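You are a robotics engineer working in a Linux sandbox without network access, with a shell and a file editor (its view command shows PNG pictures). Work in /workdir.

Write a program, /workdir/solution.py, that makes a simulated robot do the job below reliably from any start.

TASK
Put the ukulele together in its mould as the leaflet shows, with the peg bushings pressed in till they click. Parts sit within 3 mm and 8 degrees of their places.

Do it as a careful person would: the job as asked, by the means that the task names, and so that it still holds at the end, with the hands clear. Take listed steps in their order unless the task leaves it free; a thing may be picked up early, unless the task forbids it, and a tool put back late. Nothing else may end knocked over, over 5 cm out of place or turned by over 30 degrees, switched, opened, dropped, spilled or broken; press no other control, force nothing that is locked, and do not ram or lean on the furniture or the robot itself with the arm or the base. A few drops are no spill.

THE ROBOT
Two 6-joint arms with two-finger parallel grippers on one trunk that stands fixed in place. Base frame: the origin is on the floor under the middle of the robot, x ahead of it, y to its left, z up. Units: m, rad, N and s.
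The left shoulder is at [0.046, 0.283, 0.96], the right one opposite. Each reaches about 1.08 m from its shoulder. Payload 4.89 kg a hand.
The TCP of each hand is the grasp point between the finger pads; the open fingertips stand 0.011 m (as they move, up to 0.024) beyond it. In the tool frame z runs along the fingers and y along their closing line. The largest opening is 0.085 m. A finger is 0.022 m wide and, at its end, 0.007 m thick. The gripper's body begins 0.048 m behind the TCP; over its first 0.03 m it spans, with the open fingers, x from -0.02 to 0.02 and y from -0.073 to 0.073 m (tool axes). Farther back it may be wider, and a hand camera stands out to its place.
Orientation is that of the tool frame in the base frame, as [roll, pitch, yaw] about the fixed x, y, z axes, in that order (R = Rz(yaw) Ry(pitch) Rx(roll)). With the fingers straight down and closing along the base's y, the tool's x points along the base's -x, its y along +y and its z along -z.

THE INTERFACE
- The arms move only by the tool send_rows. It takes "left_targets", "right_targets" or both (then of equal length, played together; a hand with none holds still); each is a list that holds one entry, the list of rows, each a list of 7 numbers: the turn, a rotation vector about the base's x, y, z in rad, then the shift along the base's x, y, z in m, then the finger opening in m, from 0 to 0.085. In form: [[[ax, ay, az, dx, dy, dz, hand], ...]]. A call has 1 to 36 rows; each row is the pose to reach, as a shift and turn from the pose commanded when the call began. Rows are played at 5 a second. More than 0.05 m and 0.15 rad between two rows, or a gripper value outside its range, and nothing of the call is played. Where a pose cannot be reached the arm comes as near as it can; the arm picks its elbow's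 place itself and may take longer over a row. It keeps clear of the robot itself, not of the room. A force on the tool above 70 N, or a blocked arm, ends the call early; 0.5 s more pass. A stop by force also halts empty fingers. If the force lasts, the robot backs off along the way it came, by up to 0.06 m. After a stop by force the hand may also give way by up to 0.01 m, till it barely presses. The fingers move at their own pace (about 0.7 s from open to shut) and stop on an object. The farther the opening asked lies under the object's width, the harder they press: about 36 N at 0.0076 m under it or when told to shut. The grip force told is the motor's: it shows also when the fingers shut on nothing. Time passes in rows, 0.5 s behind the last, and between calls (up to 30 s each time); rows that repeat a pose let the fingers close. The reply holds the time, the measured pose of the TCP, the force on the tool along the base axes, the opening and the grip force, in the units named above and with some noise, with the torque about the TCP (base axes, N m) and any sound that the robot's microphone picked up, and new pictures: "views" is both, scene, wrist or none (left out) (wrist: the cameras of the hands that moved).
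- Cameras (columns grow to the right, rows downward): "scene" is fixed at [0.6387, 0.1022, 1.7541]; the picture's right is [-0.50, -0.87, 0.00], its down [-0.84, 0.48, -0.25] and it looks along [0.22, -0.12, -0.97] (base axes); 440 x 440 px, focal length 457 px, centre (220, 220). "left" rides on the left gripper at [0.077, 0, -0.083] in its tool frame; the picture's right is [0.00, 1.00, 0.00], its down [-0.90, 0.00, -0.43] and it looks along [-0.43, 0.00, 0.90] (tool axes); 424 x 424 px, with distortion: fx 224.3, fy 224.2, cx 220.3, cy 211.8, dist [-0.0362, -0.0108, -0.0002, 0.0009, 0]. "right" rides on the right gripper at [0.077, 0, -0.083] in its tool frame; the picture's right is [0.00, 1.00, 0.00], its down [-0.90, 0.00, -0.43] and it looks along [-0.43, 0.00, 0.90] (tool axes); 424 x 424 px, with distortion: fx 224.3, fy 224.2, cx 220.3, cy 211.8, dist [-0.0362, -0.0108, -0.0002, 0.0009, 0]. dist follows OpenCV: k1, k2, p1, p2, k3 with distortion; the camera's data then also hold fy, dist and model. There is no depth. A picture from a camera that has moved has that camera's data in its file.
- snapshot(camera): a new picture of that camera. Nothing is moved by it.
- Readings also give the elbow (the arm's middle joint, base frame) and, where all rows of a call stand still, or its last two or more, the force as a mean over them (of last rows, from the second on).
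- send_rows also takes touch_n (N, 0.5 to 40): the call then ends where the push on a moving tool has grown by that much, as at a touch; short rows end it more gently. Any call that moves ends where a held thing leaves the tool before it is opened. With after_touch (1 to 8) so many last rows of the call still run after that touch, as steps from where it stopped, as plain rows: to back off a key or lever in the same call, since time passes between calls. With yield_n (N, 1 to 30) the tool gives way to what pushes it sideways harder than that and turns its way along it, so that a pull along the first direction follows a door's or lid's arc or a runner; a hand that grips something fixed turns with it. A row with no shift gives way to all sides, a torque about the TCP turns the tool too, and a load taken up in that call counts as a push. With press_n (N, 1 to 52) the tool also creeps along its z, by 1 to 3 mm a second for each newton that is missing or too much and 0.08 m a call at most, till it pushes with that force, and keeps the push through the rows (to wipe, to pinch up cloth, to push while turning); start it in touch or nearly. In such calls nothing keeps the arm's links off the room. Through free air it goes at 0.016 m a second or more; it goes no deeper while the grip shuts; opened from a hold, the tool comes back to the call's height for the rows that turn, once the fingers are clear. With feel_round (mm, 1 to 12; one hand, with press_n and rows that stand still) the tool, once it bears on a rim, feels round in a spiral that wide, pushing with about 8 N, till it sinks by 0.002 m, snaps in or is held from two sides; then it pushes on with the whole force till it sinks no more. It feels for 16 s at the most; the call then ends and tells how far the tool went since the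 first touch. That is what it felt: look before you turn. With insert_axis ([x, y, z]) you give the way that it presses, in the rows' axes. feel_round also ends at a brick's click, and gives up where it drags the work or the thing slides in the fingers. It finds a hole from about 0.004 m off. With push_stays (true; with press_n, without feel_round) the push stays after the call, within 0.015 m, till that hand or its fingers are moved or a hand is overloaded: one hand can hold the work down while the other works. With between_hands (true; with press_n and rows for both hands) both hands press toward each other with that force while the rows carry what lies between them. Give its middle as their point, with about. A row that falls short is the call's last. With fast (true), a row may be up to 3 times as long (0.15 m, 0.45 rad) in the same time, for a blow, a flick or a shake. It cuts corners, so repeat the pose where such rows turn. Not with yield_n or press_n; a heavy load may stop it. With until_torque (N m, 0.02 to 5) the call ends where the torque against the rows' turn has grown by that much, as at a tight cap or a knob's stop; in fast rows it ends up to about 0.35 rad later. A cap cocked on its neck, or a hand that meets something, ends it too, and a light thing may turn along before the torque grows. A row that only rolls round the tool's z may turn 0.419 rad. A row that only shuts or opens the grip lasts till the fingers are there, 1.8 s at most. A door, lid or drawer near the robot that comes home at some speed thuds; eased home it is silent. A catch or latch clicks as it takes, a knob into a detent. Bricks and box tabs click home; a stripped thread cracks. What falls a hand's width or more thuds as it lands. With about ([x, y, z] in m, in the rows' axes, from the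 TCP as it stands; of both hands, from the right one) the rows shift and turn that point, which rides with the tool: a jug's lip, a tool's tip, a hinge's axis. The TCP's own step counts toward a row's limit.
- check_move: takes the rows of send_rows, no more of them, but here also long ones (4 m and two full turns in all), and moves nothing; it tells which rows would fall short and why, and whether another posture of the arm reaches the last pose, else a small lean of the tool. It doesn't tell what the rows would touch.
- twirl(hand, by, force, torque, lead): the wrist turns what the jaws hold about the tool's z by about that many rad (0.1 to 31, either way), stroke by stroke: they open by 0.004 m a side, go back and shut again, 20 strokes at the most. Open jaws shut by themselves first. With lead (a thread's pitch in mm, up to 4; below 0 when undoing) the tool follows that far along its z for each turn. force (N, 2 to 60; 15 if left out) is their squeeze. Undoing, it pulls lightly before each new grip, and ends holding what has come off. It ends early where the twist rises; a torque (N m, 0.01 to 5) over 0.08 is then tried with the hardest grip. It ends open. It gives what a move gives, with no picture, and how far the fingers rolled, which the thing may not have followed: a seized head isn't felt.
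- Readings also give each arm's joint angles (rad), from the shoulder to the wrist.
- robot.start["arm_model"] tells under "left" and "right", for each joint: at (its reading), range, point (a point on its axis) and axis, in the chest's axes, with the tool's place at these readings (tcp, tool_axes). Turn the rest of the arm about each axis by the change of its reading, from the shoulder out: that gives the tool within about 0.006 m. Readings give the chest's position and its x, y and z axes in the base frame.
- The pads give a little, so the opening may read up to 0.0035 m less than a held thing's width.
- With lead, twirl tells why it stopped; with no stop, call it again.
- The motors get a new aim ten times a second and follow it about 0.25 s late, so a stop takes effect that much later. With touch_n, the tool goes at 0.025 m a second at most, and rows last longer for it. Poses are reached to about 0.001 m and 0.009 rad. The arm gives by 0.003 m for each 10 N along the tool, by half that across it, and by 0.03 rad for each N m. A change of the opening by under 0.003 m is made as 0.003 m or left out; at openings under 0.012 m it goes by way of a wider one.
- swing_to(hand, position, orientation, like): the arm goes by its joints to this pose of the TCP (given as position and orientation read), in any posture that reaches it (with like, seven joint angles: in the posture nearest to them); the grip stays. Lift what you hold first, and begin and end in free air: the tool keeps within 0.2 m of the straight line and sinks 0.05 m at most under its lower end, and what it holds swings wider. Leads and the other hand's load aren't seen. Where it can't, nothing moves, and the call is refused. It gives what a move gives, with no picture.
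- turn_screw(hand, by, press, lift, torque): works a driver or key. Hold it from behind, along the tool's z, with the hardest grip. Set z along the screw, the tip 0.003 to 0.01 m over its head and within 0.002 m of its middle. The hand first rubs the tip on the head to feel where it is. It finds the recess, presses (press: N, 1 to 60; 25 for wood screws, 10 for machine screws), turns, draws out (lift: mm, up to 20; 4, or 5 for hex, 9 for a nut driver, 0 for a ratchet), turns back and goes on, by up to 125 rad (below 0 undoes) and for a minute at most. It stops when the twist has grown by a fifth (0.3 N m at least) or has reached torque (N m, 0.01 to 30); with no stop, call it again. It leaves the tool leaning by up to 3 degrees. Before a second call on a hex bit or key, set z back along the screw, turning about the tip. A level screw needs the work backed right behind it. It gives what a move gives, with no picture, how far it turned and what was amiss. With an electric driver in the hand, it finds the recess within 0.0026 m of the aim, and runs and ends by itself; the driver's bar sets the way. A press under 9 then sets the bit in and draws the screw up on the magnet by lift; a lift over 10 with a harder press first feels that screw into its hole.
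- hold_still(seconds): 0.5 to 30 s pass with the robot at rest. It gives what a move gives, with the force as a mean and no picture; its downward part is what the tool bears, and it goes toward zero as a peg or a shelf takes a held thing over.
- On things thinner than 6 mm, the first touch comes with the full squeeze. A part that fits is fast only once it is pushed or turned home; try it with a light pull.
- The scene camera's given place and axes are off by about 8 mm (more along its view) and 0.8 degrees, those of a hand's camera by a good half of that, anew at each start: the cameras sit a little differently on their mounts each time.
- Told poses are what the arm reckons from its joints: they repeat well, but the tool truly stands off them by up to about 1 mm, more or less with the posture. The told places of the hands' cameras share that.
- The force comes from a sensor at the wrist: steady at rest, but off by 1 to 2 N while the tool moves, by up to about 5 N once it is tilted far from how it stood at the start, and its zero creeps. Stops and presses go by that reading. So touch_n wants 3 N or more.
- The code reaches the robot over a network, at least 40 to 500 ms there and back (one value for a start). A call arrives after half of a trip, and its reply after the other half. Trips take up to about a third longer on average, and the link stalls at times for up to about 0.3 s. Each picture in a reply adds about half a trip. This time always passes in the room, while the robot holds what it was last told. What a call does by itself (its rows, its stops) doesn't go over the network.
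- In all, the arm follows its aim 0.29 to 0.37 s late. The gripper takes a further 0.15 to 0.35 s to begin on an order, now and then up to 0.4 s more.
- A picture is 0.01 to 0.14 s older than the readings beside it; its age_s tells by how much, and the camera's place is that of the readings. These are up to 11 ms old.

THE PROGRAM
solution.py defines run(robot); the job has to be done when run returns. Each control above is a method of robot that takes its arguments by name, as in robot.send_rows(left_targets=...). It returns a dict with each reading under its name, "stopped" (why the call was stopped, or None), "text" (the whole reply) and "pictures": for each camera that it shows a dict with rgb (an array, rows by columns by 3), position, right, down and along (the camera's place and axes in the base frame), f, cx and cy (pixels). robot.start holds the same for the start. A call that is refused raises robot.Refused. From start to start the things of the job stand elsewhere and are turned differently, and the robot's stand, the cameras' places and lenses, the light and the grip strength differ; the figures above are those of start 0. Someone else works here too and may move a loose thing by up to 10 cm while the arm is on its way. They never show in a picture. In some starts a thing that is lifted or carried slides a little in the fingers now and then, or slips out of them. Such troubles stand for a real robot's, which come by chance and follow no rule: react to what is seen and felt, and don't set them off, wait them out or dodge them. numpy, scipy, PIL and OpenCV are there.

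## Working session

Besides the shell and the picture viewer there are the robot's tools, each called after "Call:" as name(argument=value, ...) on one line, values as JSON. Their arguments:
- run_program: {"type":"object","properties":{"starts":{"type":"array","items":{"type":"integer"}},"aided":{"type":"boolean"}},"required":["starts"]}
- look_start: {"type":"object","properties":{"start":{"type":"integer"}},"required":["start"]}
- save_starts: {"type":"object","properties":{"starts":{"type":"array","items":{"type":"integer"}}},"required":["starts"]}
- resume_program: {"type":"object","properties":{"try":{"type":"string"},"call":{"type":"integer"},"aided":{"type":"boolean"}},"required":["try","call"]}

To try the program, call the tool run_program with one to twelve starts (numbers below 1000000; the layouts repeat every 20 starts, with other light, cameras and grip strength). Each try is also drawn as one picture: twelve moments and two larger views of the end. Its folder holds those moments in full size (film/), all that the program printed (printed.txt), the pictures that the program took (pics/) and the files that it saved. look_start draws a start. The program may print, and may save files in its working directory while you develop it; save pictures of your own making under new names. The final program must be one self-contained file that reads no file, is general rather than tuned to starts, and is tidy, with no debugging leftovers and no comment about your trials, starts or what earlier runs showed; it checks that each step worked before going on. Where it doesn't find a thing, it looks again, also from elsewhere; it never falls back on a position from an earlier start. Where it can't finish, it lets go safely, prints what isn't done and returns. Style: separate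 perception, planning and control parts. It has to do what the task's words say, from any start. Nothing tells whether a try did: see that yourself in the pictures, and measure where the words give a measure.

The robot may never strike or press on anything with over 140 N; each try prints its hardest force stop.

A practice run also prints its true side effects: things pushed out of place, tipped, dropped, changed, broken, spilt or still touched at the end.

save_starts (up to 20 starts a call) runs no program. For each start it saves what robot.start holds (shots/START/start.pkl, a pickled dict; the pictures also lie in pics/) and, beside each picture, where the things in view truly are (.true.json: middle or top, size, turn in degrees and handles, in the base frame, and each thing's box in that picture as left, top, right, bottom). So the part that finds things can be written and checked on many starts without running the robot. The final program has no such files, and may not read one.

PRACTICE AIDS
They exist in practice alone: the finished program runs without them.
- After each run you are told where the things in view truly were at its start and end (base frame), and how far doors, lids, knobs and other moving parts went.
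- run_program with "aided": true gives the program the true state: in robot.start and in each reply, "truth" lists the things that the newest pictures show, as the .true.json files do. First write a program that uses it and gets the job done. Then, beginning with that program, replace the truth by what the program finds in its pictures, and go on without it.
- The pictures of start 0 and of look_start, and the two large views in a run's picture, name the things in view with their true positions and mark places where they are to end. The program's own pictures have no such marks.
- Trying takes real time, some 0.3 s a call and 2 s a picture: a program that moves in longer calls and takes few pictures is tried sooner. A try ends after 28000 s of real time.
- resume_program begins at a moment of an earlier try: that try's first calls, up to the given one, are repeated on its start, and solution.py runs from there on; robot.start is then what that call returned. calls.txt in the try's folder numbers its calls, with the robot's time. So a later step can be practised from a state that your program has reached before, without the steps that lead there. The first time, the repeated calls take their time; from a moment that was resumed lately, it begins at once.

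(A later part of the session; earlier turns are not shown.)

```bash
cd /workdir/dev; cat src/e_kit.py src/s_arm.py
```

```text
@dataclass(eq=False)
class Pinch:
    """Where a part may be held (mm). Without a closing line it is round and any will do.

    'depth' is how far below the point the fingers reach, 'gap' how much wider they come.
    A part is put in only by a pinch that holds it 'steady'. In the fingers it is best
    seen at 'sight' degrees from its upright.
    """
    point: tuple
    closing: np.ndarray | None
    width: float
    depth: float = 0.0
    gap: float = 9.0
    cost: float = 0.0
    steady: bool = True
    sight: float = 0.0


@dataclass(eq=False)
class Kind:
    """The drawing of a part, with its underside at z = 0.

    'rests' are the heights (mm) above the bench at which it may stand, 'pocket' is how deep it
    stands in the tray, 'turns' the number of ways round that it fits (0: any) and 'grain' the
    mesh (mm) on which it is searched. 'slant' is how far (degrees) it may lie from level,
    and 'likeness' the share of its edges that has to show. It is laid out on its 'stand'.
    'falls' are the turns by which it may fall over; then it is held by its 'side_pinches'.
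    'in_hand', 'bare' and 'fallen' are its looks between the fingers, out of its pocket and on its side.
    """
    name: str
    shape: Shape
    pieces: list
    pinches: list = field(default_factory=list)
    rests: tuple = (0,)
    pocket: float = 0.0
    turns: int = 1
    grain: float = 3.0
    slant: float = 0.1
    likeness: float = 0.5
    stand: "Kind | None" = None
    falls: tuple = ()
    side_pinches: list = field(default_factory=list)
    in_hand: Shape | None = None
    bare: Shape | None = None
    fallen: Shape | None = None

    def __post_init__(self):
        self.corners = np.concatenate(self.pieces)
        self.middle = (self.corners.min(0) + self.corners.max(0)) / 2
        self.radius = np.linalg.norm(self.corners - self.middle, axis=1).max()
        self.lies = [turn(vector) for vector in (0 * Z, *self.falls)]
        self.is_round = any(pinch.closing is None for pinch in self.pinches)
        self.is_long = self.radius > 0.05

    def look(self, pose):
        """The edges that the part shows in this pose, whatever it lies on."""
        if pose.tilt < 0.7:
            return (self.bare or self.shape).on_any_ground
        return (self.fallen or Shape(Silhouette(self.pieces, EITHER, self.grain))).on_any_ground


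def mirrored(points):
    return np.r_[points, np.asarray(points)[::-1] * (1, -1)]


# The mould, the body, the soundboard and the neck share their x and y: x runs from the neck
# joint toward the tail.
WAIST = np.array([(0.55, 0), (0.71, 15), (1.87, 31.88), (4.93, 42.54), (12.63, 53.31), (25.27, 61.23),
                  (42, 64.15), (59.9, 61.59), (77.88, 55.55), (94.01, 52.26), (110.41, 55.45),
                  (130.38, 66.26), (152.04, 77.89), (178, 82.15), (202.09, 77.72), (220.28, 65.27),
                  (232.86, 46.37), (239.81, 22.25), (240.28, 0)]) * (1, -1)
HEAD = np.array([(-289.14, 0), (-285.5, 10.18), (-281.48, 20), (-276.96, 25.92), (-266, 28.06),
                 (-240, 27.83), (-217.96, 26.29), (-209.62, 24.26), (-204.59, 20)]) * (1, -1)
PEG_PLACES = [(x, y) for x in (-260.8, -223.85) for y in (15, -15)]
NOTCHES = [(42.88, 61), (178.81, 79)]
BRACE_SECTION = (7, 11.7)
NECK_DOWELS = (-170.62, -14.66)
PIN_ROW = (21, 7, -7, -21)
BOARD, NEST, REST, RIM = 12, 37.1, 51.7, 64.3
NECK_TOP, HEAD_TOP, BRIDGE_TOP = 52.1, 49.25, 8.5


def draw_mould():
    side, lining, inner = curve(WAIST, 3.0), curve(WAIST, 2.0), curve(WAIST, 7.5)
    outlines = [box(x, y, 16.5, 7.05, NEST, DARKER) for x, y in PEG_PLACES]
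    outlines += [
        box(-242.33, 0, 77.2, 60.5, NEST, LIGHTER, pitch=5, margin=4),
        Outline([(23.5, -45), (23.5, 45)], RIM, LIGHTER, closed=False, pitch=4),
        Outline([(227.5, 35), (227.5, -35)], RIM, LIGHTER, closed=False, pitch=4),
        *both_sides([(12.7, 0), (12.7, -9.7), (0, -7)], RIM, LIGHTER, pitch=1.5, margin=1.5)]
    for stretch in (lining[4:21], lining[25:60], lining[64:]):
        outlines += both_sides(stretch, RIM, LIGHTER, pitch=99)
    for x, y in NOTCHES:
        for cheek in ([(x - 3.75, -y), (x - 3.75, 4 - y)], [(x + 3.75, 4 - y), (x + 3.75, -y)]):
            outlines += both_sides(cheek, RIM, LIGHTER, pitch=1, margin=0.5)
    pieces = [block(-158, 0, 274, 71, 0, BOARD),
              prism(mirrored([(-21, -35), (-13, -84), (128, -94), (257, -94)]), 0, BOARD),
              block(-242.33, 0, 77.2, 60.5, BOARD, NEST), block(-159, 0, 24, 32, BOARD, REST),
              prism(mirrored(side[side[:, 0] < 24]), BOARD, RIM),
              prism(mirrored(side[side[:, 0] > 227]), BOARD, RIM)]
    for y in (-1, 1):
        pieces += [prism(np.r_[side[k:k + 5], inner[k:k + 5]] * (1, y), BOARD, RIM) for k in range(16, 80, 4)]
        pieces += [turned((7, BOARD), (7, 74), x=x, y=y * out) for x, out in ((11.5, 58), (95, 56.5), (221, 72))]
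    return Kind("mould", Shape(*outlines), pieces)


def draw_base_board():
    """What shows of the mould beside the neck."""
    return Shape(*both_sides([(-195, -35.2), (-23, -35.2)], BOARD, PALER, facing="none", pitch=4),
                 *both_sides([(-20.5, -40), (-14, -80)], BOARD, PALER, facing="none"),
                 *both_sides([(-11, -84.2), (20, -84.2)], BOARD, PALER, facing="none", pitch=3))


def draw_hollow():
    """The open body as it shows from afar: red inside its pale lining."""
    inner = curve(WAIST, 7.5, 36)
    inner = mirrored(inner[(inner[:, 0] > 23.5) & (inner[:, 0] < 228)])
    return Kind("body", Shape(Outline(inner, RIM, REDDER, pitch=9)), [prism(inner, 0, RIM)], grain=4)


def stand_pieces(span, length, height):
    """Two rails and the low bar that joins them."""
    return [block(x, 0, 10, length, 0, height) for x in (-span / 2, span / 2)] + [block(0, 0, span - 10, 18, 0, 4)]


def draw_soundboard():
    side = curve(WAIST)
    shape = Shape(ring(82.8, 0, 43.3, 2.5, DARKER, count=40),
                  *[ring(164.3, y, 4.8, 2.5, DARKER, count=10) for y in PIN_ROW],
                  *both_sides(side[3:], 2.5, LIGHTER, pitch=99, facing="none"),
                  *both_sides([(13.4, 0), (13.4, -10.56), (0, -7.75)], 2.5, LIGHTER, pitch=2, margin=1.5, facing="none"))
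    hole = np.array([82.8, 0])
    sectors = [np.r_[side[a:b + 1:3], side[[b]], hole + 21.5 * unit(side[[a, b]] - hole)]
               for a, b in ((0, 18), (18, 36), (36, 57), (57, 89))]
    pieces = [prism(sector * (1, y), 0, 2.5) for sector in sectors for y in (-1, 1)]

    def across_hole(places, cost, steady):
        spans = hole - mirrored(side[places])
        return [Pinch((*(hole - span / 2 - 10.5 * unit(span)), 1.25), np.r_[unit(span), 0], np.linalg.norm(span) - 21,
                      8, 12, cost, steady) for span in spans]

    pinches = across_hole(slice(8, 12), 0, True) + across_hole(slice(14, 48, 5), 5, False)
    riser = Kind("riser", Shape(), [piece - 4 * MM * X for piece in stand_pieces(147, 84, 12)])
    return Kind("soundboard", shape, pieces, pinches, rests=(12, 0), stand=riser)


def dowel(x, y, foot):
    """A round-topped locating pin."""
    sections = [(3 * np.cos(angle), foot + 3.2 + 1.5 * np.sin(angle)) for angle in (0, 0.4, 0.8, 1.2, 1.5)]
    return Silhouette([turned((3, foot), *sections, x=x, y=y)], -REDDER, 0.8)


def draw_neck_top():
    """What the fretboard is lined up with."""
    return Shape(*[dowel(x, 0, NECK_TOP) for x in NECK_DOWELS],
                 *both_sides([(-190, -18.08), (-5, -22.4)], NECK_TOP, REDDER, facing="none", pitch=8))


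def draw_neck():
    head = curve(HEAD, count=30)
    shape = Shape(*[ring(x, y, 8.3, HEAD_TOP, DARKER) for x, y in PEG_PLACES],
                  *[dowel(x, 0, NECK_TOP) for x in NECK_DOWELS],
                  *both_sides([(-190, -18.06), (0, -22.54), (0, -6), (12.07, -8.5), (12.07, 0)], NECK_TOP, REDDER,
                              facing="none", pitch=3),
                  *both_sides(head, HEAD_TOP, REDDER, facing="none", pitch=99))
    pieces = [prism(mirrored(head[::3]), 37, HEAD_TOP), block(-197.3, 0, 3.6, 35, NECK_TOP, NECK_TOP + 3),
              prism(mirrored([(-205, -18), (0, -22.54)]), 32, NECK_TOP),
              block(-20, 0, 40, 43, 0, NECK_TOP), block(6, 0, 12, 17, 0, NECK_TOP)]
    pinches = [Pinch((x, 0, NECK_TOP - 6), Y, 45 + x * 0.047, 10, 14) for x in (-115, -100)]
    cradle = [block(-21.5, 0, 24, 66, 0, 37), *[block(-21.5, y, 24, 11, 0, 46) for y in (-27.5, 27.5)]]
    return Kind("neck", shape, pieces, pinches, slant=0.4, stand=Kind("cradle", Shape(), cradle))


def draw_fretboard():
    corners = mirrored([(-114.5, -17.96), (114.5, -23.51)])
    shape = Shape(Outline(corners, 4.7, REDDER, facing="none", pitch=4),
                  *[ring(x, 0, 4.6, 4.7, LIGHTER, count=10) for x in (-35.67, -6.63, 31.15, 81.22)],
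                  *[ring(x, 0, 3.5, 4.7, DARKER, count=8) for x in (-95.3, 60.68)])
    pinches = [Pinch((x, 0, 3), Y, 41.5 + x * 0.048, 3.2, 12, abs(x) / 40) for x in (0, -20, 20)]
    marks = np.linspace(*corners[:2], 9)
    slices = [prism(mirrored(marks[k:k + 2]), 0, 5) for k in range(8)]
    return Kind("fretboard", shape, slices, pinches, rests=(12, 0), grain=2,
                stand=Kind("riser", Shape(), stand_pieces(140, 29, 12)))


def draw_bridge():
    body = block(0, 0, 24, 70, 0, BRIDGE_TOP)
    shape = Shape(Silhouette([body], REDDER, 2.5), box(-6, 0, 3.53, 50.7, BRIDGE_TOP, DARKER, pitch=3),
                  *[ring(5.55, y, 5.1, BRIDGE_TOP, DARKER - REDDER, count=10) for y in PIN_ROW],
                  *[ring(0, y, 3.5, BRIDGE_TOP, DARKER - REDDER, count=8) for y in (-30, 30)])
    pinches = [Pinch((0, 0, 5.5), X, 24, 4.2), Pinch((0, 0, 5.5), Y, 70, 4.2)]
    return Kind("bridge", shape, [body], pinches, rests=(0, 14), grain=1.5, falls=(Y * np.pi / 2, -Y * np.pi / 2, Y * np.pi),
                side_pinches=[Pinch((x, 0, 4.25), Y, 70, steady=False) for x in (-8, 0, 8)])


def draw_bar(name, width, length, height, pinch):
    body = block(0, 0, width, length, 0, height)
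    return Kind(name, Shape(Silhouette([body], PALER, width / 2.5)), [body], [pinch], rests=(11, 0), pocket=3, turns=2,
                grain=1.2, falls=(Y * np.pi / 2,), in_hand=Shape(Silhouette([body], EITHER, width / 8)),
                side_pinches=[Pinch((0, 0, height - 3), Y, length, steady=False)])


def draw_brace(name, length):
    width, height = BRACE_SECTION
    body = block(0, 0, width, length, 0, height)
    sides = np.array([X, -X, Z, -Z])
    faces = [Silhouette([body[(body - body.mean(0)) @ side > 0]], PALER, 2.5) for side in sides]

    def nearest_face(eye):
        return faces[np.argmax(sides @ eye)](eye)

    places = [y for y in np.arange(-60, 61, 10) if abs(y) < length / 2 - 12]
    pinches = [Pinch((0, y, z), closing, across, depth, cost=abs(y) / 20, steady=abs(y) < 25)
               for y in places for z, closing, across, depth in ((8, X, width, 5), (height / 2, Z, height, 2.6))]
    shape = Shape(nearest_face, Silhouette([body], WARMER, 5))
    slices = [block(0, y, width, length / 8, 0, height) for y in (np.arange(8) - 3.5) * length / 8]
    return Kind(name, shape, slices, pinches, rests=(8, 4, 0), turns=2, grain=2, slant=0.4, falls=(Y * np.pi / 2,),
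                in_hand=Shape(Silhouette([body], EITHER, 0.9)), fallen=shape)


def draw_peg():
    pieces = [block(0, 0, 16, 6.4, 0, 14.8), turned((13.1, 15.2), (13.1, 26.2)), turned((5, 26.2), (5, 49.7))]
    gleam = [block(0, 0, 14.3, 5.5, 0, 13.8), turned((11.4, 14.4), (11.4, 25.7)), turned((2.8, 25.7), (2.8, 50))]
    shape = Shape(Silhouette(pieces[1:], EITHER), ring(0, 0, 13.1, 26.2, WARMER), ring(0, 0, 3, 49.7, LIGHTER, count=8))
    in_hand = Shape(arc_toward_eye(ring(0, 0, 13, 26.2, EITHER, count=32), -0.75),
                    Silhouette([turned((4.9, 26.2), (4.9, 48.2), (3.6, 48.8))], EITHER, 0.9))
    return Kind("tuning peg", shape, pieces, [Pinch((0, 0, 20), None, 13.1, 7)], rests=(5,), pocket=9, turns=2,
                grain=1.2, falls=(X * np.pi / 2, Y * np.pi / 2), in_hand=in_hand,
                bare=Shape(Silhouette(pieces, EITHER), *shape.outlines[1:]), fallen=Shape(Silhouette(gleam, EITHER)),
                side_pinches=[Pinch((0, 0, 42), X, 5), Pinch((0, 0, 42), Y, 5)])


def draw_bushing():
    pieces = [turned((7.8, 0), (7.8, 6.8)), turned((12.4, 6.8), (12.4, 9.7))]
    shape = Shape(Silhouette(pieces, PALER), ring(0, 0, 5.6, 9.7, DARKER, count=12))
    return Kind("peg bushing", shape, pieces, [Pinch((0, 0, 8.2), None, 12.4, 3.5, 7)], rests=(14, 0), turns=0, grain=1.2,
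                falls=(X * 71 * DEG, unit(X + Y) * np.pi),
                side_pinches=[Pinch((0, 0, 8.2), X, 12.4, steady=False), Pinch((0, 0, 2.5), X, 7.8, steady=False)])


def draw_pin():
    egg = [(7.8 * np.sqrt(1 - t * t), 25.5 + 5.5 * t) for t in (-0.85, -0.7, -0.4, 0, 0.4, 0.7, 0.88)]
    pieces = [turned((2.4, 0), (4, 1.3), (4.5, 21)), turned(*egg)]
    shape = Shape(Silhouette(pieces, DARKER), ring(0, 0, 2.8, 30.3, LIGHTER, count=8))
    return Kind("bridge pin", shape, pieces, [Pinch((0, 0, 25.5), None, 7.8, 5, sight=28)], rests=(4,), pocket=10, turns=0,
                grain=1.0, falls=(X * 86 * DEG,), in_hand=Shape(Silhouette(pieces, EITHER, 0.7)),
                side_pinches=[Pinch((0, 0, 25.5), X, 7.8, sight=28)])


def draw_tray():
    posts = [(x, 18) for x in (38, 74, 110, 146)]
    shape = Shape(box(0, 0, 341, 68, 14, np.array([0, -1.0, 1.0]), pitch=8, facing="none"),
                  *[ring(x, y, 4.5, 20, WARMER, count=8) for x, y in posts])
    return Kind("tray", shape, [block(0, 0, 341, 68, 0, 14), *[turned((5, 14), (5, 21), x=x, y=y) for x, y in posts]], grain=2)


def draw_rack():
    shape = Shape(*[box(x, 0, 10, 56, 8, REDDER, pitch=3) for x in (-40, 40)],
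                  *both_sides([(-33, -9), (33, -9)], 4, WARMER, pitch=4))
    return Kind("rack", shape, stand_pieces(80, 56, 8), turns=2, grain=2, likeness=0.3)


MOULD, HOLLOW, TRAY, RACK = draw_mould(), draw_hollow(), draw_tray(), draw_rack()
SOUNDBOARD, NECK, FRETBOARD, BRIDGE = draw_soundboard(), draw_neck(), draw_fretboard(), draw_bridge()
SHORT_BRACE, LONG_BRACE = BRACES = draw_brace("short brace", 122), draw_brace("long brace", 158)
PEG, BUSHING, PIN = draw_peg(), draw_bushing(), draw_pin()
NUT = draw_bar("nut", 4.8, 35.5, 9.5, Pinch((0, 0, 7.3), X, 4.8, 3))
SADDLE = draw_bar("saddle", 3, 49.6, 11.3, Pinch((0, 0, 8.8), X, 3, 3.6))


@dataclass(eq=False)
class Step:
    """One part's way into its host. All heights are in millimetres.

    The part meets its host at 'entry' above its seat, where its 'keys' have to be within
    'play' of their places. It may be let go as 'early' above its seat; with a 'drop' it is let
    go at least that high, and falls home. Once seated, it hides up to 'sunk'.
    A 'lead_in' lists the (x, z) by which it passes its seat on the way down, and 'nudge' is the force (N)
    that helps it over a rim. It is sighted from its 'views': a step back, and steps along the host's x and y.
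    """
    kind: Kind
    host: Kind
    place: tuple
    entry: float
    keys: list
    play: float = 0.25
    early: float = 0.0
    drop: float = 0.0
    sunk: float = 0.0
    lead_in: tuple = ()
    views: tuple = ((22, 0, 0),)
    nudge: float = 8.0
    landmarks: Shape | None = None

    @property
    def seat(self):
        return Pose(np.array(self.place) * MM)


def leaflet():
    """The steps in the order of the leaflet."""
    steps = [Step(kind, MOULD, (x, 0, RIM - 11.7), 11.7, [(0, -y), (0, y)], play=0.4, early=1, sunk=11)
             for kind, (x, y) in zip(BRACES, NOTCHES)]
    steps += [Step(SOUNDBOARD, MOULD, (0, 0, RIM), 9.7, [(10, 0), (220, 0)], play=0.45, early=3.5)]
    steps += [Step(PEG, MOULD, (x, y, NEST - 10.1), 10.1, [(-7, 0), (7, 0)], early=4.5, sunk=10.1)
              for x, y in PEG_PLACES]
    steps += [Step(NECK, MOULD, (0, 0, RIM + 2.5 - NECK_TOP), NECK_TOP, [(6, 0)], play=0.4,
                   lead_in=((-1.6, 42), (-0.4, 29)), nudge=0, landmarks=draw_base_board())]
    steps += [Step(BUSHING, NECK, (x, y, HEAD_TOP - 6.8), 19.6, [(0, 0)], play=0.3, early=9, drop=9, sunk=6.8)
              for x, y in PEG_PLACES]
    steps += [Step(FRETBOARD, NECK, (-75.33, 0, NECK_TOP), 4.7, [(-95, 0), (61, 0)], play=0.3,
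                   views=((130, 0, -36), (22, 0, -36)), landmarks=draw_neck_top()),
              Step(BRIDGE, SOUNDBOARD, (158.75, 0, 2.5), 4.5, [(0, -30), (0, 30)]),
              Step(NUT, NECK, (-192.7, 0, NECK_TOP), 5, [(0, -15), (0, 15)], early=1.5, sunk=3,
                   views=((42, 0, 0),)),
              Step(SADDLE, BRIDGE, (-6, 0, BRIDGE_TOP - 5), 5, [(0, -24), (0, 24)], early=0.5, sunk=5,
                   views=((60, 0, 0),))]
    steps += [Step(PIN, BRIDGE, (5.55, y, BRIDGE_TOP - 22.3), 22.3, [(0, 0)], early=16, drop=8, sunk=22.3,
                   views=((15, 26, 0),))
              for y in PIN_ROW]
    return steps


# ======================================================================================
# Control
# ======================================================================================

class Trouble(Exception):
    """A step did not go as planned."""


class Arm:
    """One arm with its gripper and camera. If it 'holds' a part, 'held_at' is the pose at which it last had it."""

    def __init__(self, robot, side):
        self.robot, self.side = robot, side
        self.offset = np.zeros(3)
        self.model = Kinematics(robot.start, side)
        self.read(robot.start)
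        self.mount = self.told_mount = self.pose.inv @ told_pose(robot.start["pictures"][side])
        self.aim, self.asked = self.pose, min(self.opening, WIDEST)
        self.holds, self.held_at, self.free_moves = False, self.pose, 0
        self.dice = np.random.default_rng(0)

    def correct(self, offset):
        """Adds the offset to all readings, so that both arms agree on where things are."""
        self.offset = self.offset + offset
        self.pose, self.aim = self.pose.shifted(offset), self.aim.shifted(offset)

    def read(self, reply):
        R = Rotation.from_euler("xyz", reply[f"{self.side}_orientation"]).as_matrix()
        self.pose = Pose(reply[f"{self.side}_position"] + self.offset, R)
        self.opening = reply[f"{self.side}_gripper_width"]
        self.force = np.array(reply[f"{self.side}_force"])
        self.reply = reply

    def play(self, poses, **options):
        """Sends the poses as rows. Returns why the arm stopped early, or None."""
        for first in range(0, len(poses), 36):
            part = poses[first:first + 36]
            rows = [[*map(float, turn_vector(pose.R @ self.aim.R.T)), *map(float, pose.p - self.aim.p),
                     float(self.asked)] for pose in part]
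            try:
                self.read(self.robot.send_rows(**{f"{self.side}_targets": [rows]}, **options))
            except self.robot.Refused as refusal:
                raise Trouble(f"a move was refused: {refusal}") from refusal
            stopped = self.reply["stopped"]
            if not stopped and "out of reach" in self.reply["text"] and self.pose.apart(part[-1])[0] > 3 * MM:
                stopped = "the arm fell short"
            if stopped and "row's line" in stopped:
                way = unit(part[-1].p - self.aim.p)
                self.aim = self.aim.shifted(way * (way @ (self.pose.p - self.aim.p)))
            else:
                self.aim = self.pose if stopped or "press_n" in options else part[-1]
            if stopped or "press_n" in options:
                self.free_moves = 0
            is_parted = "left the tool" in (stopped or "")
            if is_parted or self.opening > 1.2 * MM:
                self.held_at = self.pose
            if self.holds and (is_parted or self.opening < 1.2 * MM):
                self.holds = False
                raise Trouble("the part slipped out of the fingers")
            if is_parted:
                nearest = np.argmin([np.dot(self.pose.apart(pose), (1, 0.3)) for pose in part])
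                return self.play(poses[first + nearest:], **options)
            if stopped:
                return stopped
        return None

    def move(self, poses, rest=1):
        """Moves through free air. Where the arm comes to rest shows what it truly aims at."""
        stopped = self.play(poses + poses[-1:] * rest)
        if stopped:
            raise Trouble(stopped)
        distance, angle = self.aim.apart(self.pose)
        self.free_moves = 1 if distance > 1.3 * MM or angle > 0.7 * DEG else min(self.free_moves + 1, 8)
        self.aim = self.aim.toward(self.pose, 1 / self.free_moves)

    def go(self, target, pace=0.03):
        self.move(straight(self.aim, target, pace))

    def sidle(self, target):
        """Goes to a pose near by: up, across and down."""
        level = max(self.aim.p[2], target.p[2])
        first, last = self.aim.at_height(level), target.at_height(level)
        rise = straight(self.aim, first, 0.008) + [first] if level > self.aim.p[2] + MM else []
        sink = [last] + straight(last, target, 0.012) if level > target.p[2] + 3 * MM else [target]
        self.move(rise + straight(first, last, 0.02) + sink)

    def bulk(self, load=()):
        """Points on the hand, as wide as it is and as it will be, and on what it holds."""
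        openings = {round(self.opening / MM), round(max(self.asked, self.opening * bool(len(load))) / MM)}
        return np.concatenate([*(part for opening in openings for part in hand_cloud(opening)),
                               np.reshape(load, (-1, 3))])

    def fly(self, target, relief):
        """Takes the empty hand to the target, well over everything."""
        self.move(high_route(self.model, relief, self.aim, target, self.bulk()))

    def settle(self, target, keys, play, along=None):
        """Brings the keys, points in the tool frame, within play of their places, seen from above.

        The motors stop anywhere within half a millimetre of their aim, so the arm steps aside
        and back till it stops well. With 'along', only the miss in that direction counts.
        """
        counted = np.diag([1.0, 1, 0]) if along is None else np.outer(along, along)
        for attempt in range(8):
            misses = (self.pose(keys) - target(keys)) @ counted
            allowed = play * (1 + attempt / 8)
            if np.linalg.norm(misses, axis=1).max() < allowed:
                return
            if np.linalg.norm(misses - misses.mean(0), axis=1).max() > 0.55 * allowed:
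                spin = -np.sign(self.model.posture(target)[5]) * self.dice.uniform(0.015, 0.03)
                self.move([Pose(target.p, turn(Z * spin) @ target.R), target], rest=0)
            else:
                aim = Pose(target(keys).mean(0) - self.pose.R @ keys.mean(0), self.aim.R)
                aside = heading(self.dice.uniform(0, 2 * np.pi)) if along is None else along * self.dice.choice((-1, 1))
                self.move([aim.shifted(aside * self.dice.uniform(1.5, 2.5) * MM), aim], rest=0)

    def feel(self, step, force=3.0, pace=0.004):
        """Moves by step till the tool meets something. Returns whether it did."""
        stopped = self.play(straight(self.aim, self.aim.shifted(step), pace), touch_n=force)
        if stopped and "as much as was asked" not in stopped:
            raise Trouble(stopped)
        return bool(stopped)

    def push(self, force, rows, end=None):
        """Presses straight down for so many rows, and meanwhile turns to the end pose. Returns what was heard."""
        end = (end or self.aim).at_height(self.aim.p[2])
        self.play([self.aim.toward(end, (k + 1) / rows) for k in range(rows)], press_n=force, insert_axis=[0, 0, -1])
        self.aim = end.at_height(self.pose.p[2])
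        return self.reply.get("heard") or ""

    def ease_off(self):
        """Takes back a push, which leaves the arm aiming deeper than it stands."""
        self.push(1, 9)

    def feel_round(self, width_mm, force=8.0):
        """Searches for a hole from where the tool bears on its rim."""
        self.play([self.aim] * 2, press_n=force, feel_round=width_mm, insert_axis=[0, 0, -1])

    def fingers(self, opening):
        self.asked, self.holds = float(np.clip(opening, 0, WIDEST)), self.holds and not opening
        self.play([self.aim] * 2)

    def loosen(self):
        """Opens the fingers just enough to let go."""
        self.fingers(max(self.opening + RELEASE_GAP, 0.012))

    def look(self):
        shot = self.robot.snapshot(camera=self.side)["pictures"][self.side]
        self.pose = told_pose(shot).shifted(self.offset) @ self.told_mount.inv
        picture = Picture(shot, None, self.pose, self.opening)
        picture.aim(self.mount)
        return picture
```

```bash
cd /workdir/dev; cat src/h_bench.py src/a_base.py src/d_hand.py
```

```text
MOUNT_PRIOR = np.array([4, 4, 8, 7, 7, 7]) * MM


def fit_fingers(picture):
    """How a hand's camera sits, from the look of its fingers alone, as a twist of the mount."""
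    views = [(picture, finger_edges(picture.opening), lambda twist: CAMERA_MOUNT.nudged(twist).inv)]
    sideways = (-7, -3.5, 0, 3.5, 7)
    starts = [np.r_[x, y, z, 0, 0, 0] * MM for x in sideways for y in sideways for z in (-14, -7, 0, 7, 14)]
    fits = [fit_edges(views, MOUNT_PRIOR * (1, 1, 1, 0, 0, 0), (4, 2), start) for start in starts]
    fits = [fit_edges(views, MOUNT_PRIOR, (3, 2, 1.5), fit.values) for fit in sorted(fits, key=lambda f: -f.match)[:8]]
    return max(fits, key=lambda fit: fit.match).values


def calibrate(pictures, mould):
    """Finds how a hand's camera sits, and where the mould stands, from several views of it."""
    fingers = [picture.twin(uncovered=True) for picture in pictures[:3]]
    twist = fit_fingers(fingers[0])
    for picture in pictures:
        picture.aim(CAMERA_MOUNT.nudged(twist))
    middle = mould(MOULD.middle)
    stances = [standing(MOULD, mould.p[2] + step) for step in np.arange(-30, 31, 7.5) * MM]
    yaws = mould.yaw + np.arange(-4, 4.1, 0.5) * DEG
    mould = Search(pictures, MOULD, middle - 0.045, middle + 0.045).best(stances, yaws=yaws)[0][1]
    views = [(picture, finger_edges(picture.opening), lambda v: CAMERA_MOUNT.nudged(v[:6]).inv) for picture in fingers]
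    views += [(picture, MOULD.shape,
               lambda v, tool=picture.tool: (tool @ CAMERA_MOUNT.nudged(v[:6])).inv @ mould.nudged(v[6:]))
              for picture in pictures]
    fit = fit_edges(views, np.r_[MOUNT_PRIOR, sureness(5, 5, 0.03, 1)], (6, 4, 3, 2, 1.5, 1.5), np.r_[twist, np.zeros(6)])
    found = mould.nudged(fit.values[6:])
    return CAMERA_MOUNT.nudged(fit.values[:6]), Pose.level(found.p, found.yaw), fit


@dataclass(eq=False)
class Thing:
    """Something on the bench. A part is 'astray' if it doesn't stand as the kit is laid out."""
    kind: Kind
    pose: Pose
    seated: bool = False
    astray: bool = False

    @property
    def shape(self):
        return self.kind.look(self.pose) if self.astray else self.kind.shape.above(self.kind.pocket)

    @property
    def middle(self):
        return self.pose(self.kind.middle)

    @property
    def pieces(self):
        return [self.pose(piece) for piece in self.kind.pieces]


class Relief:
    """How high things stand on the bench, as a map."""

    def __init__(self, floor, pieces):
        corners = np.concatenate(pieces)[:, :2]
        self.corner, self.size = corners.min(0) - 0.09, np.int32((np.ptp(corners, axis=0) + 0.18) / MM)
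        self.heights = np.full(self.size[::-1], floor, np.float32)
        for piece in sorted(pieces, key=lambda piece: piece[:, 2].max()):
            outline = cv2.convexHull(np.int32((piece[:, :2] - self.corner) / MM * 16))
            cv2.fillConvexPoly(self.heights, outline, float(max(piece[:, 2].max(), floor)), shift=4)
        self.widened = {0: self.heights}

    def height(self, points, margin_mm=0):
        """The height of the highest thing within the margin of each point, or the lowest for a margin below 0."""
        if margin_mm not in self.widened:
            form = cv2.MORPH_ELLIPSE if margin_mm <= 10 else cv2.MORPH_RECT
            widen = cv2.dilate if margin_mm > 0 else cv2.erode
            self.widened[margin_mm] = widen(self.heights, cv2.getStructuringElement(form, (2 * abs(margin_mm) + 1,) * 2))
        cells = np.clip(np.rint((points[..., :2] - self.corner) / MM).astype(int), 0, self.size - 1)
        return self.widened[margin_mm][cells[..., 1], cells[..., 0]]

    def clearance(self, points, margin_mm=0):
        return float(np.min(points[..., 2] - self.height(points, margin_mm)))


def cover(picture, things, level):
    """Hides what the things cover of all that lies under this level."""
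    picture.hide(Pose(), [np.maximum(piece, (-9, -9, level)) for thing in things for piece in thing.pieces
                          if piece[:, 2].max() > level + 1.5 * MM], margin=1)


def best_views(pictures, point, count=3):
    return sorted(pictures, key=lambda picture: -picture.view_of(point))[:count]


def lying_frame(kind, pose):
    """Axes at a brace's middle, with y along it toward the robot's left and z up, and its half sizes."""
    along = pose.R[:, 1] * np.sign(pose.R[:, 1] @ (-0.4, 1, 0))
    up = max(pose.R.T[::2], key=lambda axis: abs(axis[2]))
    up = up * np.sign(up[2])
    frame = Pose(pose(kind.middle), np.c_[cross(along, up), along, up])
    return frame, frame.inv(pose(kind.corners)).max(0)


def rested(kind, pose, ground):
    """The pose in which a brace at this place comes to rest on the ground."""
    frame, half = lying_frame(kind, pose)
    marks = np.linspace(-half[1], half[1], 81)
    heights = ground.height(frame(np.outer(marks, Y)), 1)
    slopes = np.tan(np.arange(-20, 20.1, 0.1) * DEG)
    levels = (heights - np.outer(slopes, marks)).max(1)
    best = np.argmin(levels + 1e-3 * np.abs(slopes))
    R = turn(Z * (bearing(frame.R[:, 1]) - np.pi / 2)) @ turn(X * np.arctan(slopes[best]))
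    return Pose(np.r_[frame.p[:2], levels[best] + half[2]], R) @ frame.inv @ pose


def evenness(picture, kind, pose):
    """Near 1 if a brace's top has one colour from end to end, and that colour ends with it."""
    frame, half = lying_frame(kind, pose)
    marks = np.r_[np.linspace(-1, 1, 30) * (half[1] - 2.5 * MM), np.array([-1, 1]) * (half[1] + 4 * MM)]
    pixels = picture.project(frame(np.outer(marks, Y) + half * Z))
    colours, shown = picture.sample(picture.log, pixels), picture.shows(pixels)
    if shown[:30].sum() < 10:
        return 0.3
    change = colours - np.median(colours[:30][shown[:30]], axis=0)
    alike = (np.ptp(change, axis=1) < 0.12) & (np.abs(change.mean(1)) < 0.25)
    return alike[:30][shown[:30]].mean() ** 3 * 0.6 ** np.sum(alike[30:] | ~shown[30:])


def spot(pictures, kind, bench, low, high, count, earlier=()):
    """The poses of up to count parts that stand as they are laid out, between two corners, best first."""
    prior, stances, ground = sureness(3, 0.3, kind.slant, 5), bench.stances(kind), bench.relief()
    starts = Search(pictures, kind, low, high, earlier).best(stances, count + 4)
    if kind in BRACES:
        middle = starts[0][1](kind.middle)
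        near = Search(pictures, kind, middle - 0.015, middle + 0.015)
        starts += [near.best([stance])[0] for stance in stances]
    found = []
    for score, pose in starts:
        if score > 0.35:
            views = best_views(pictures, pose(kind.middle))
            for spans in [(5, 3), (3, 2, 1.5)][kind not in BRACES:]:
                pose = rested(kind, pose, ground) if kind in BRACES else pose
                pose, fit = refit(kind.shape.above(kind.pocket), pose, pivot_of(kind, pose), views, prior, spans)
            if fit.match > kind.likeness and fit.seen > 15:
                even = max(evenness(view, kind, pose) for view in views) if kind in BRACES else 1
                found.append((score * fit.match * even, pose))
    chosen = []
    for _, pose in sorted(found, key=lambda entry: -entry[0]):
        if all(np.linalg.norm(pose(kind.middle) - other(kind.middle)) > 0.007 for other in chosen):
            chosen.append(pose)
    return chosen[:count]


class Bench:
    """What is known to stand on the bench.

    'homes' are the poses of the big parts on their stands, and the 'album' shows the bench as it was found.
    Beyond the kit, to both sides, other things may stand: the 'CLUTTER'.
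    """
    SEARCH_ORDER = [SOUNDBOARD, NECK, TRAY, FRETBOARD, RACK, LONG_BRACE, SHORT_BRACE, BRIDGE, SADDLE, NUT,
                    BUSHING, PEG, PIN]
    CLUTTER = [block(-550, -215, 300, 400, 0, 45), block(410, -100, 300, 600, 0, 45)]

    def __init__(self, mould):
        self.mould, self.floor = mould, mould.p[2]
        self.things = [Thing(MOULD, mould, seated=True)]
        self.homes, self.album = {}, []
        corners = self.places((-400, 300), (-320, 160))
        self.area = corners.min(0), corners.max(0)

    def of_kind(self, kind, seated):
        return [thing for thing in self.things if thing.kind is kind and thing.seated == seated]

    def missing(self, kind):
        return (4 if kind in (PEG, BUSHING, PIN) else 1) - sum(thing.kind is kind for thing in self.things)

    def pieces(self, without=None):
        return [piece for thing in self.things if thing is not without for piece in thing.pieces]

    def relief(self, without=None):
        return Relief(self.floor, self.pieces(without))

    def places(self, along, across):
        """Points on the bench at all pairs of these distances (mm) from the mould's origin."""
        return self.mould(np.array(list(product(along, across, (0,)))) * MM)

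    def stances(self, kind):
        found = [standing(kind, self.floor + rest * MM) for rest in kind.rests]
        if kind in BRACES:
            found += [standing(kind, self.floor + rest * MM, turn(Y * np.pi / 2)) for rest in (0, 8)]
        return found

    def take_stock(self, pictures):
        """Looks in the pictures for all that is missing."""
        self.album += [picture.twin() for picture in pictures]
        hidden = []
        for kind in filter(self.missing, self.SEARCH_ORDER):
            for thing in self.things:
                if thing not in hidden and (thing.kind.pinches or thing.seated):
                    hidden.append(thing)
                    for picture in pictures:
                        picture.hide(thing.pose, thing.kind.pieces, margin=0)
            for pose in spot(pictures, kind, self, *self.area, self.missing(kind)):
                self.add(Thing(kind, pose))

    def add(self, thing):
        """Notes a part, and the stand under it. A peg hides its button, but its pocket holds that along the tray."""
        kind = thing.kind
        for tray in self.of_kind(TRAY, False):
            if kind is PEG and not thing.astray and thing.pose.p[2] > self.floor + 2 * MM:
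                thing.pose = Pose.level(thing.pose.p, tray.pose.yaw)
        if kind.stand and kind not in self.homes and not thing.astray:
            self.homes[kind] = thing.pose
            self.things.append(Thing(kind.stand, Pose.level(thing.middle, self.mould.yaw).at_height(self.floor)))
        self.things.append(thing)

    def blot(self, thing):
        """Takes a part out of the album, since it is not the bench's own."""
        for picture in self.album:
            picture.hide(thing.pose, thing.kind.pieces)


def relocate(thing, pictures, bench):
    """The pose of a loose thing that should still lie where it was; None if it doesn't."""
    kind = thing.kind
    for picture in pictures:
        cover(picture, [other for other in bench.things if other is not thing], thing.pose(kind.corners)[:, 2].max())
    yaw = 0 if kind.is_round and abs(thing.pose.R[2, 2]) > 0.9 else 2
    pose, fit = refit(thing.shape, thing.pose, pivot_of(kind, thing.pose), pictures,
                      sureness(2, 0.45, kind.slant, yaw), (6, 4, 2.5, 1.5, 1.5)[2 * thing.astray:])
    return pose if fit.match > 0.5 - 0.1 * thing.astray and fit.seen > 10 else None


def agreement(picture, shape, pose, span=1.0):
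    """The share of a part's edges that show within a span (pixels); its ends count as much as its sides."""
    placed = picture.camera.inv @ pose
    edges = shape(placed.inv.p)
    edges = edges.only(picture.shows(picture.pixels(placed(edges.point))))
    if len(edges.point) < 3:
        return 0.0
    edges, shares = balanced(edges)
    offset, weight = picture.find_edges(*picture.normals(edges, placed), edges.tint, max(span, 1.5))
    return float(shares @ ((np.abs(offset) < span) & (weight > 0.2)) / shares.sum())


def measure_held(picture, kind, expected, point, up):
    """The pose of a part that should be in the fingers, though it may have slid; None if it doesn't show.

    'up' is the direction in which the part was lifted off its ground; its place is surest that way.
    """
    across = picture.tool.R[:, 1]
    pivot = Pose(expected(point), np.c_[cross(across, up), across, up])
    shape, local = kind.in_hand or kind.shape.on_any_ground, pivot.inv @ expected
    roll, pitch = (2, 2) if kind is PIN else (0.5, 0.25 if kind in BRACES else 0.8)
    prior = np.array([1.5 * MM, 0.5 * MM, 0.4 * MM, roll * DEG, pitch * DEG, 0.5 * DEG])
    pose = refit(shape, expected, pivot, [picture], prior, (4, 3, 2, 1.5, 1.5))[0]
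    best = agreement(picture, shape, pose)
    if best < 0.8:
        pitches = range(-30, 31, 3) if kind in (PIN, *BRACES) else (0, -3, 3)
        slides = [np.array([x * MM, 0, z * MM, 0, pitch * DEG, 0])
                  for x, z, pitch in product(range(-8, 9, 2), (0, -2, -4, -6), pitches)]
        slides.sort(key=lambda slide: np.linalg.norm(slide * (10, 0, 10, 0, 0.3, 0))
                    - agreement(picture, shape, pivot.nudged(slide) @ local, 2.5))
        needed = max(best + 0.15, 0.85) if best > 0.45 else 0.6
        loose = prior + (0, 0, 0.8 * MM, 0, 1.2 * DEG, 0)
        for slide in slides[:6]:
            moved = pivot.nudged(slide)
            other = refit(shape, moved @ local, moved, [picture], loose, (3, 2, 1.5, 1.5))[0]
            if (score := agreement(picture, shape, other)) > needed:
                pose, best, needed = other, score, score + 0.02
    return pose if best > 0.45 else None


def measure_host(pictures, shape, pose, point):
    """Where a seated part is, as these pictures have it, most surely near the point."""
    prior = sureness(1.2, 0.6, 0.15, 0.3)
    found, fit = refit(shape, pose, Pose(point, pose.R), pictures, prior, (4, 3, 2, 1.5, 1.5))
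    return found if fit.match > 0.4 and fit.seen > 10 else pose


def measure_seated(picture, step, seat):
    """The pose of a part that should be in its seat; None if it doesn't show there."""
    kind = step.kind
    yaw = 0 if kind.is_round else 2
    shape = kind.shape.above(step.sunk).on_any_ground
    pose = refit(shape, seat, pivot_of(kind, seat), [picture], sureness(1.5, 0.5, 0.3, yaw), (4, 3, 2, 1.5, 1.5))[0]
    return pose if agreement(picture, shape, pose) > (0.7 if kind in BRACES else 0.45) else None
"""Assembles the soprano ukulele in its mould, in the order of the leaflet.

The file has five parts: geometry, the kit's drawings, perception, planning and control.
Lengths are in metres and angles in radians, except in the drawings, which are in millimetres.
"""
from copy import copy
from dataclasses import dataclass, field
from functools import cached_property, lru_cache
from itertools import product, takewhile

import cv2
import numpy as np
from scipy.interpolate import CubicSpline
from scipy.sparse import coo_matrix
from scipy.sparse.csgraph import dijkstra
from scipy.spatial import ConvexHull, cKDTree
from scipy.spatial.transform import Rotation

# ======================================================================================
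# Geometry
# ======================================================================================

MM = 1e-3
DEG = np.pi / 180
X, Y, Z = np.eye(3)


def unit(v):
    v = np.asarray(v, float)
    return v / np.maximum(np.linalg.norm(v, axis=-1, keepdims=True), 1e-12)


def cross(a, b):
    return np.array([a[1] * b[2] - a[2] * b[1], a[2] * b[0] - a[0] * b[2], a[0] * b[1] - a[1] * b[0]])


def turn(vector):
    """The rotation matrix of a rotation vector."""
    return Rotation.from_rotvec(np.asarray(vector, float)).as_matrix()


def turn_vector(matrix):
    return Rotation.from_matrix(matrix).as_rotvec()


def turn_between(a, b):
    """The least rotation that takes one direction to another."""
    axis = cross(a, b)
    return turn(unit(axis) * np.arctan2(np.linalg.norm(axis), a @ b))


def wrap(angle, period=2 * np.pi):
    return (angle + period / 2) % period - period / 2


def heading(angle):
    return np.array([np.cos(angle), np.sin(angle), 0.0])


def bearing(vector):
    return float(np.arctan2(vector[1], vector[0]))


class Pose:
    """A rigid placement: position p and rotation matrix R."""

    def __init__(self, p=(0, 0, 0), R=None):
        self.p = np.array(p, float)
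        self.R = np.eye(3) if R is None else np.array(R, float)

    @staticmethod
    def level(p, yaw):
        return Pose(p, turn(Z * yaw))

    def __matmul__(self, other):
        return Pose(self.p + self.R @ other.p, self.R @ other.R)

    def __call__(self, points):
        return np.asarray(points) @ self.R.T + self.p

    @property
    def inv(self):
        return Pose(-self.p @ self.R, self.R.T)

    @property
    def yaw(self):
        return bearing(self.R[:, 0])

    @property
    def tilt(self):
        return float(np.arccos(np.clip(self.R[2, 2], -1, 1)))

    def shifted(self, step):
        return Pose(self.p + step, self.R)

    def at_height(self, z):
        return Pose(np.r_[self.p[:2], z], self.R)

    def toward(self, other, share):
        """The pose that lies this share of the way to the other."""
        return Pose(self.p + (other.p - self.p) * share, turn(turn_vector(other.R @ self.R.T) * share) @ self.R)

    def apart(self, other):
        """The distance and the angle to the other pose."""
        return np.linalg.norm(other.p - self.p), np.linalg.norm(turn_vector(other.R @ self.R.T))

    def nudged(self, twist):
        """This pose shifted along and turned about its own axes."""
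        return self @ Pose(twist[:3], turn(twist[3:]))




# The gripper, in its tool frame.
CAMERA_MOUNT = Pose([0.0769, 0, -0.0834], [[0, -0.9026, -0.4305], [1, 0, 0], [0, -0.4305, 0.9026]])
WIDEST = 0.085
FINGER_WIDTH = 0.022


def fingertip(opening):
    """How far the fingertips stand beyond the TCP; they swing forward as they close."""
    return np.sqrt(0.0575 ** 2 - (0.037 - (WIDEST - opening) / 2) ** 2) - 0.033


def hand_pieces(opening):
    """The gripper as convex pieces: fingers, their links, the body and the camera."""
    y, tip = opening / 2 / MM, fingertip(opening) / MM
    sections = [
        (11, [(y, tip), (y + 7, tip), (y + 7, tip - 38), (y, tip - 38)]),
        (8, [(y + 7, tip - 4), (y + 13, tip - 8), (y + 16, tip - 38), (y + 2, tip - 38)]),
        (14, [(y + 2, tip - 36), (y + 14, tip - 36), (y + 31, tip - 48), (y + 31, tip - 57), (y + 2, tip - 52)]),
        (20, [(y + 1, tip - 42), (y + 8, tip - 38), (y + 15, tip - 45), (21, -78), (6, -74)]),
        (14, [(y + 20, tip - 47), (y + 31, tip - 48), (58 + y / 4, -62 - y / 2), (58 + y / 4, -95), (28, -90)]),
    ]
    pieces = [np.array([(x, side * a, b) for x in (-half, half) for a, b in corners]) * MM
              for half, corners in sections for side in (-1, 1)]
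    return pieces + [block(0, 0, 62, 32, -80, -58), turned((76, -63), (76, -190))]


CAMERA_HOUSING = block(70, 0, 64, 56, -135, -70)


def finger_edges(opening):
    """The edges of the fingers that show in the hand's own camera."""
    y, tip = opening / 2 / MM, fingertip(opening) / MM
    lines = []
    for side in (-1, 1):
        for a, b, outward, tint, count in [
                ((-11, 0.08, -7), (-11, 0.08, -30), -X, DARKER, 8),
                ((-5, -0.12, -0.38), (4, -0.12, -0.38), Z, DARKER, 5),
                ((11, 1.43, -8), (11, 1.43, -33), -Y, LIGHTER, 8),
                ((11, 6.64, -18), (11, 6.64, -33), Y, LIGHTER, 8),
                ((11, 2.5, -37.5), (11, 5.8, -37.5), -Z, LIGHTER, 4)]:
            mirror = np.array([1, side, 1])
            lines.append(line(np.add(a, (0, y, tip)) * mirror, np.add(b, (0, y, tip)) * mirror,
                              outward * mirror, tint, count))
    return Shape(*lines)


def ahead(tool):
    """The level direction that is up in the picture of the tool's camera."""
    return unit(cross(Z, tool.R[:, 1]))


def way_out(tool):
    """The steepest way up between the pads."""
    return unit(Z - tool.R[:, 1] * tool.R[2, 1])
```

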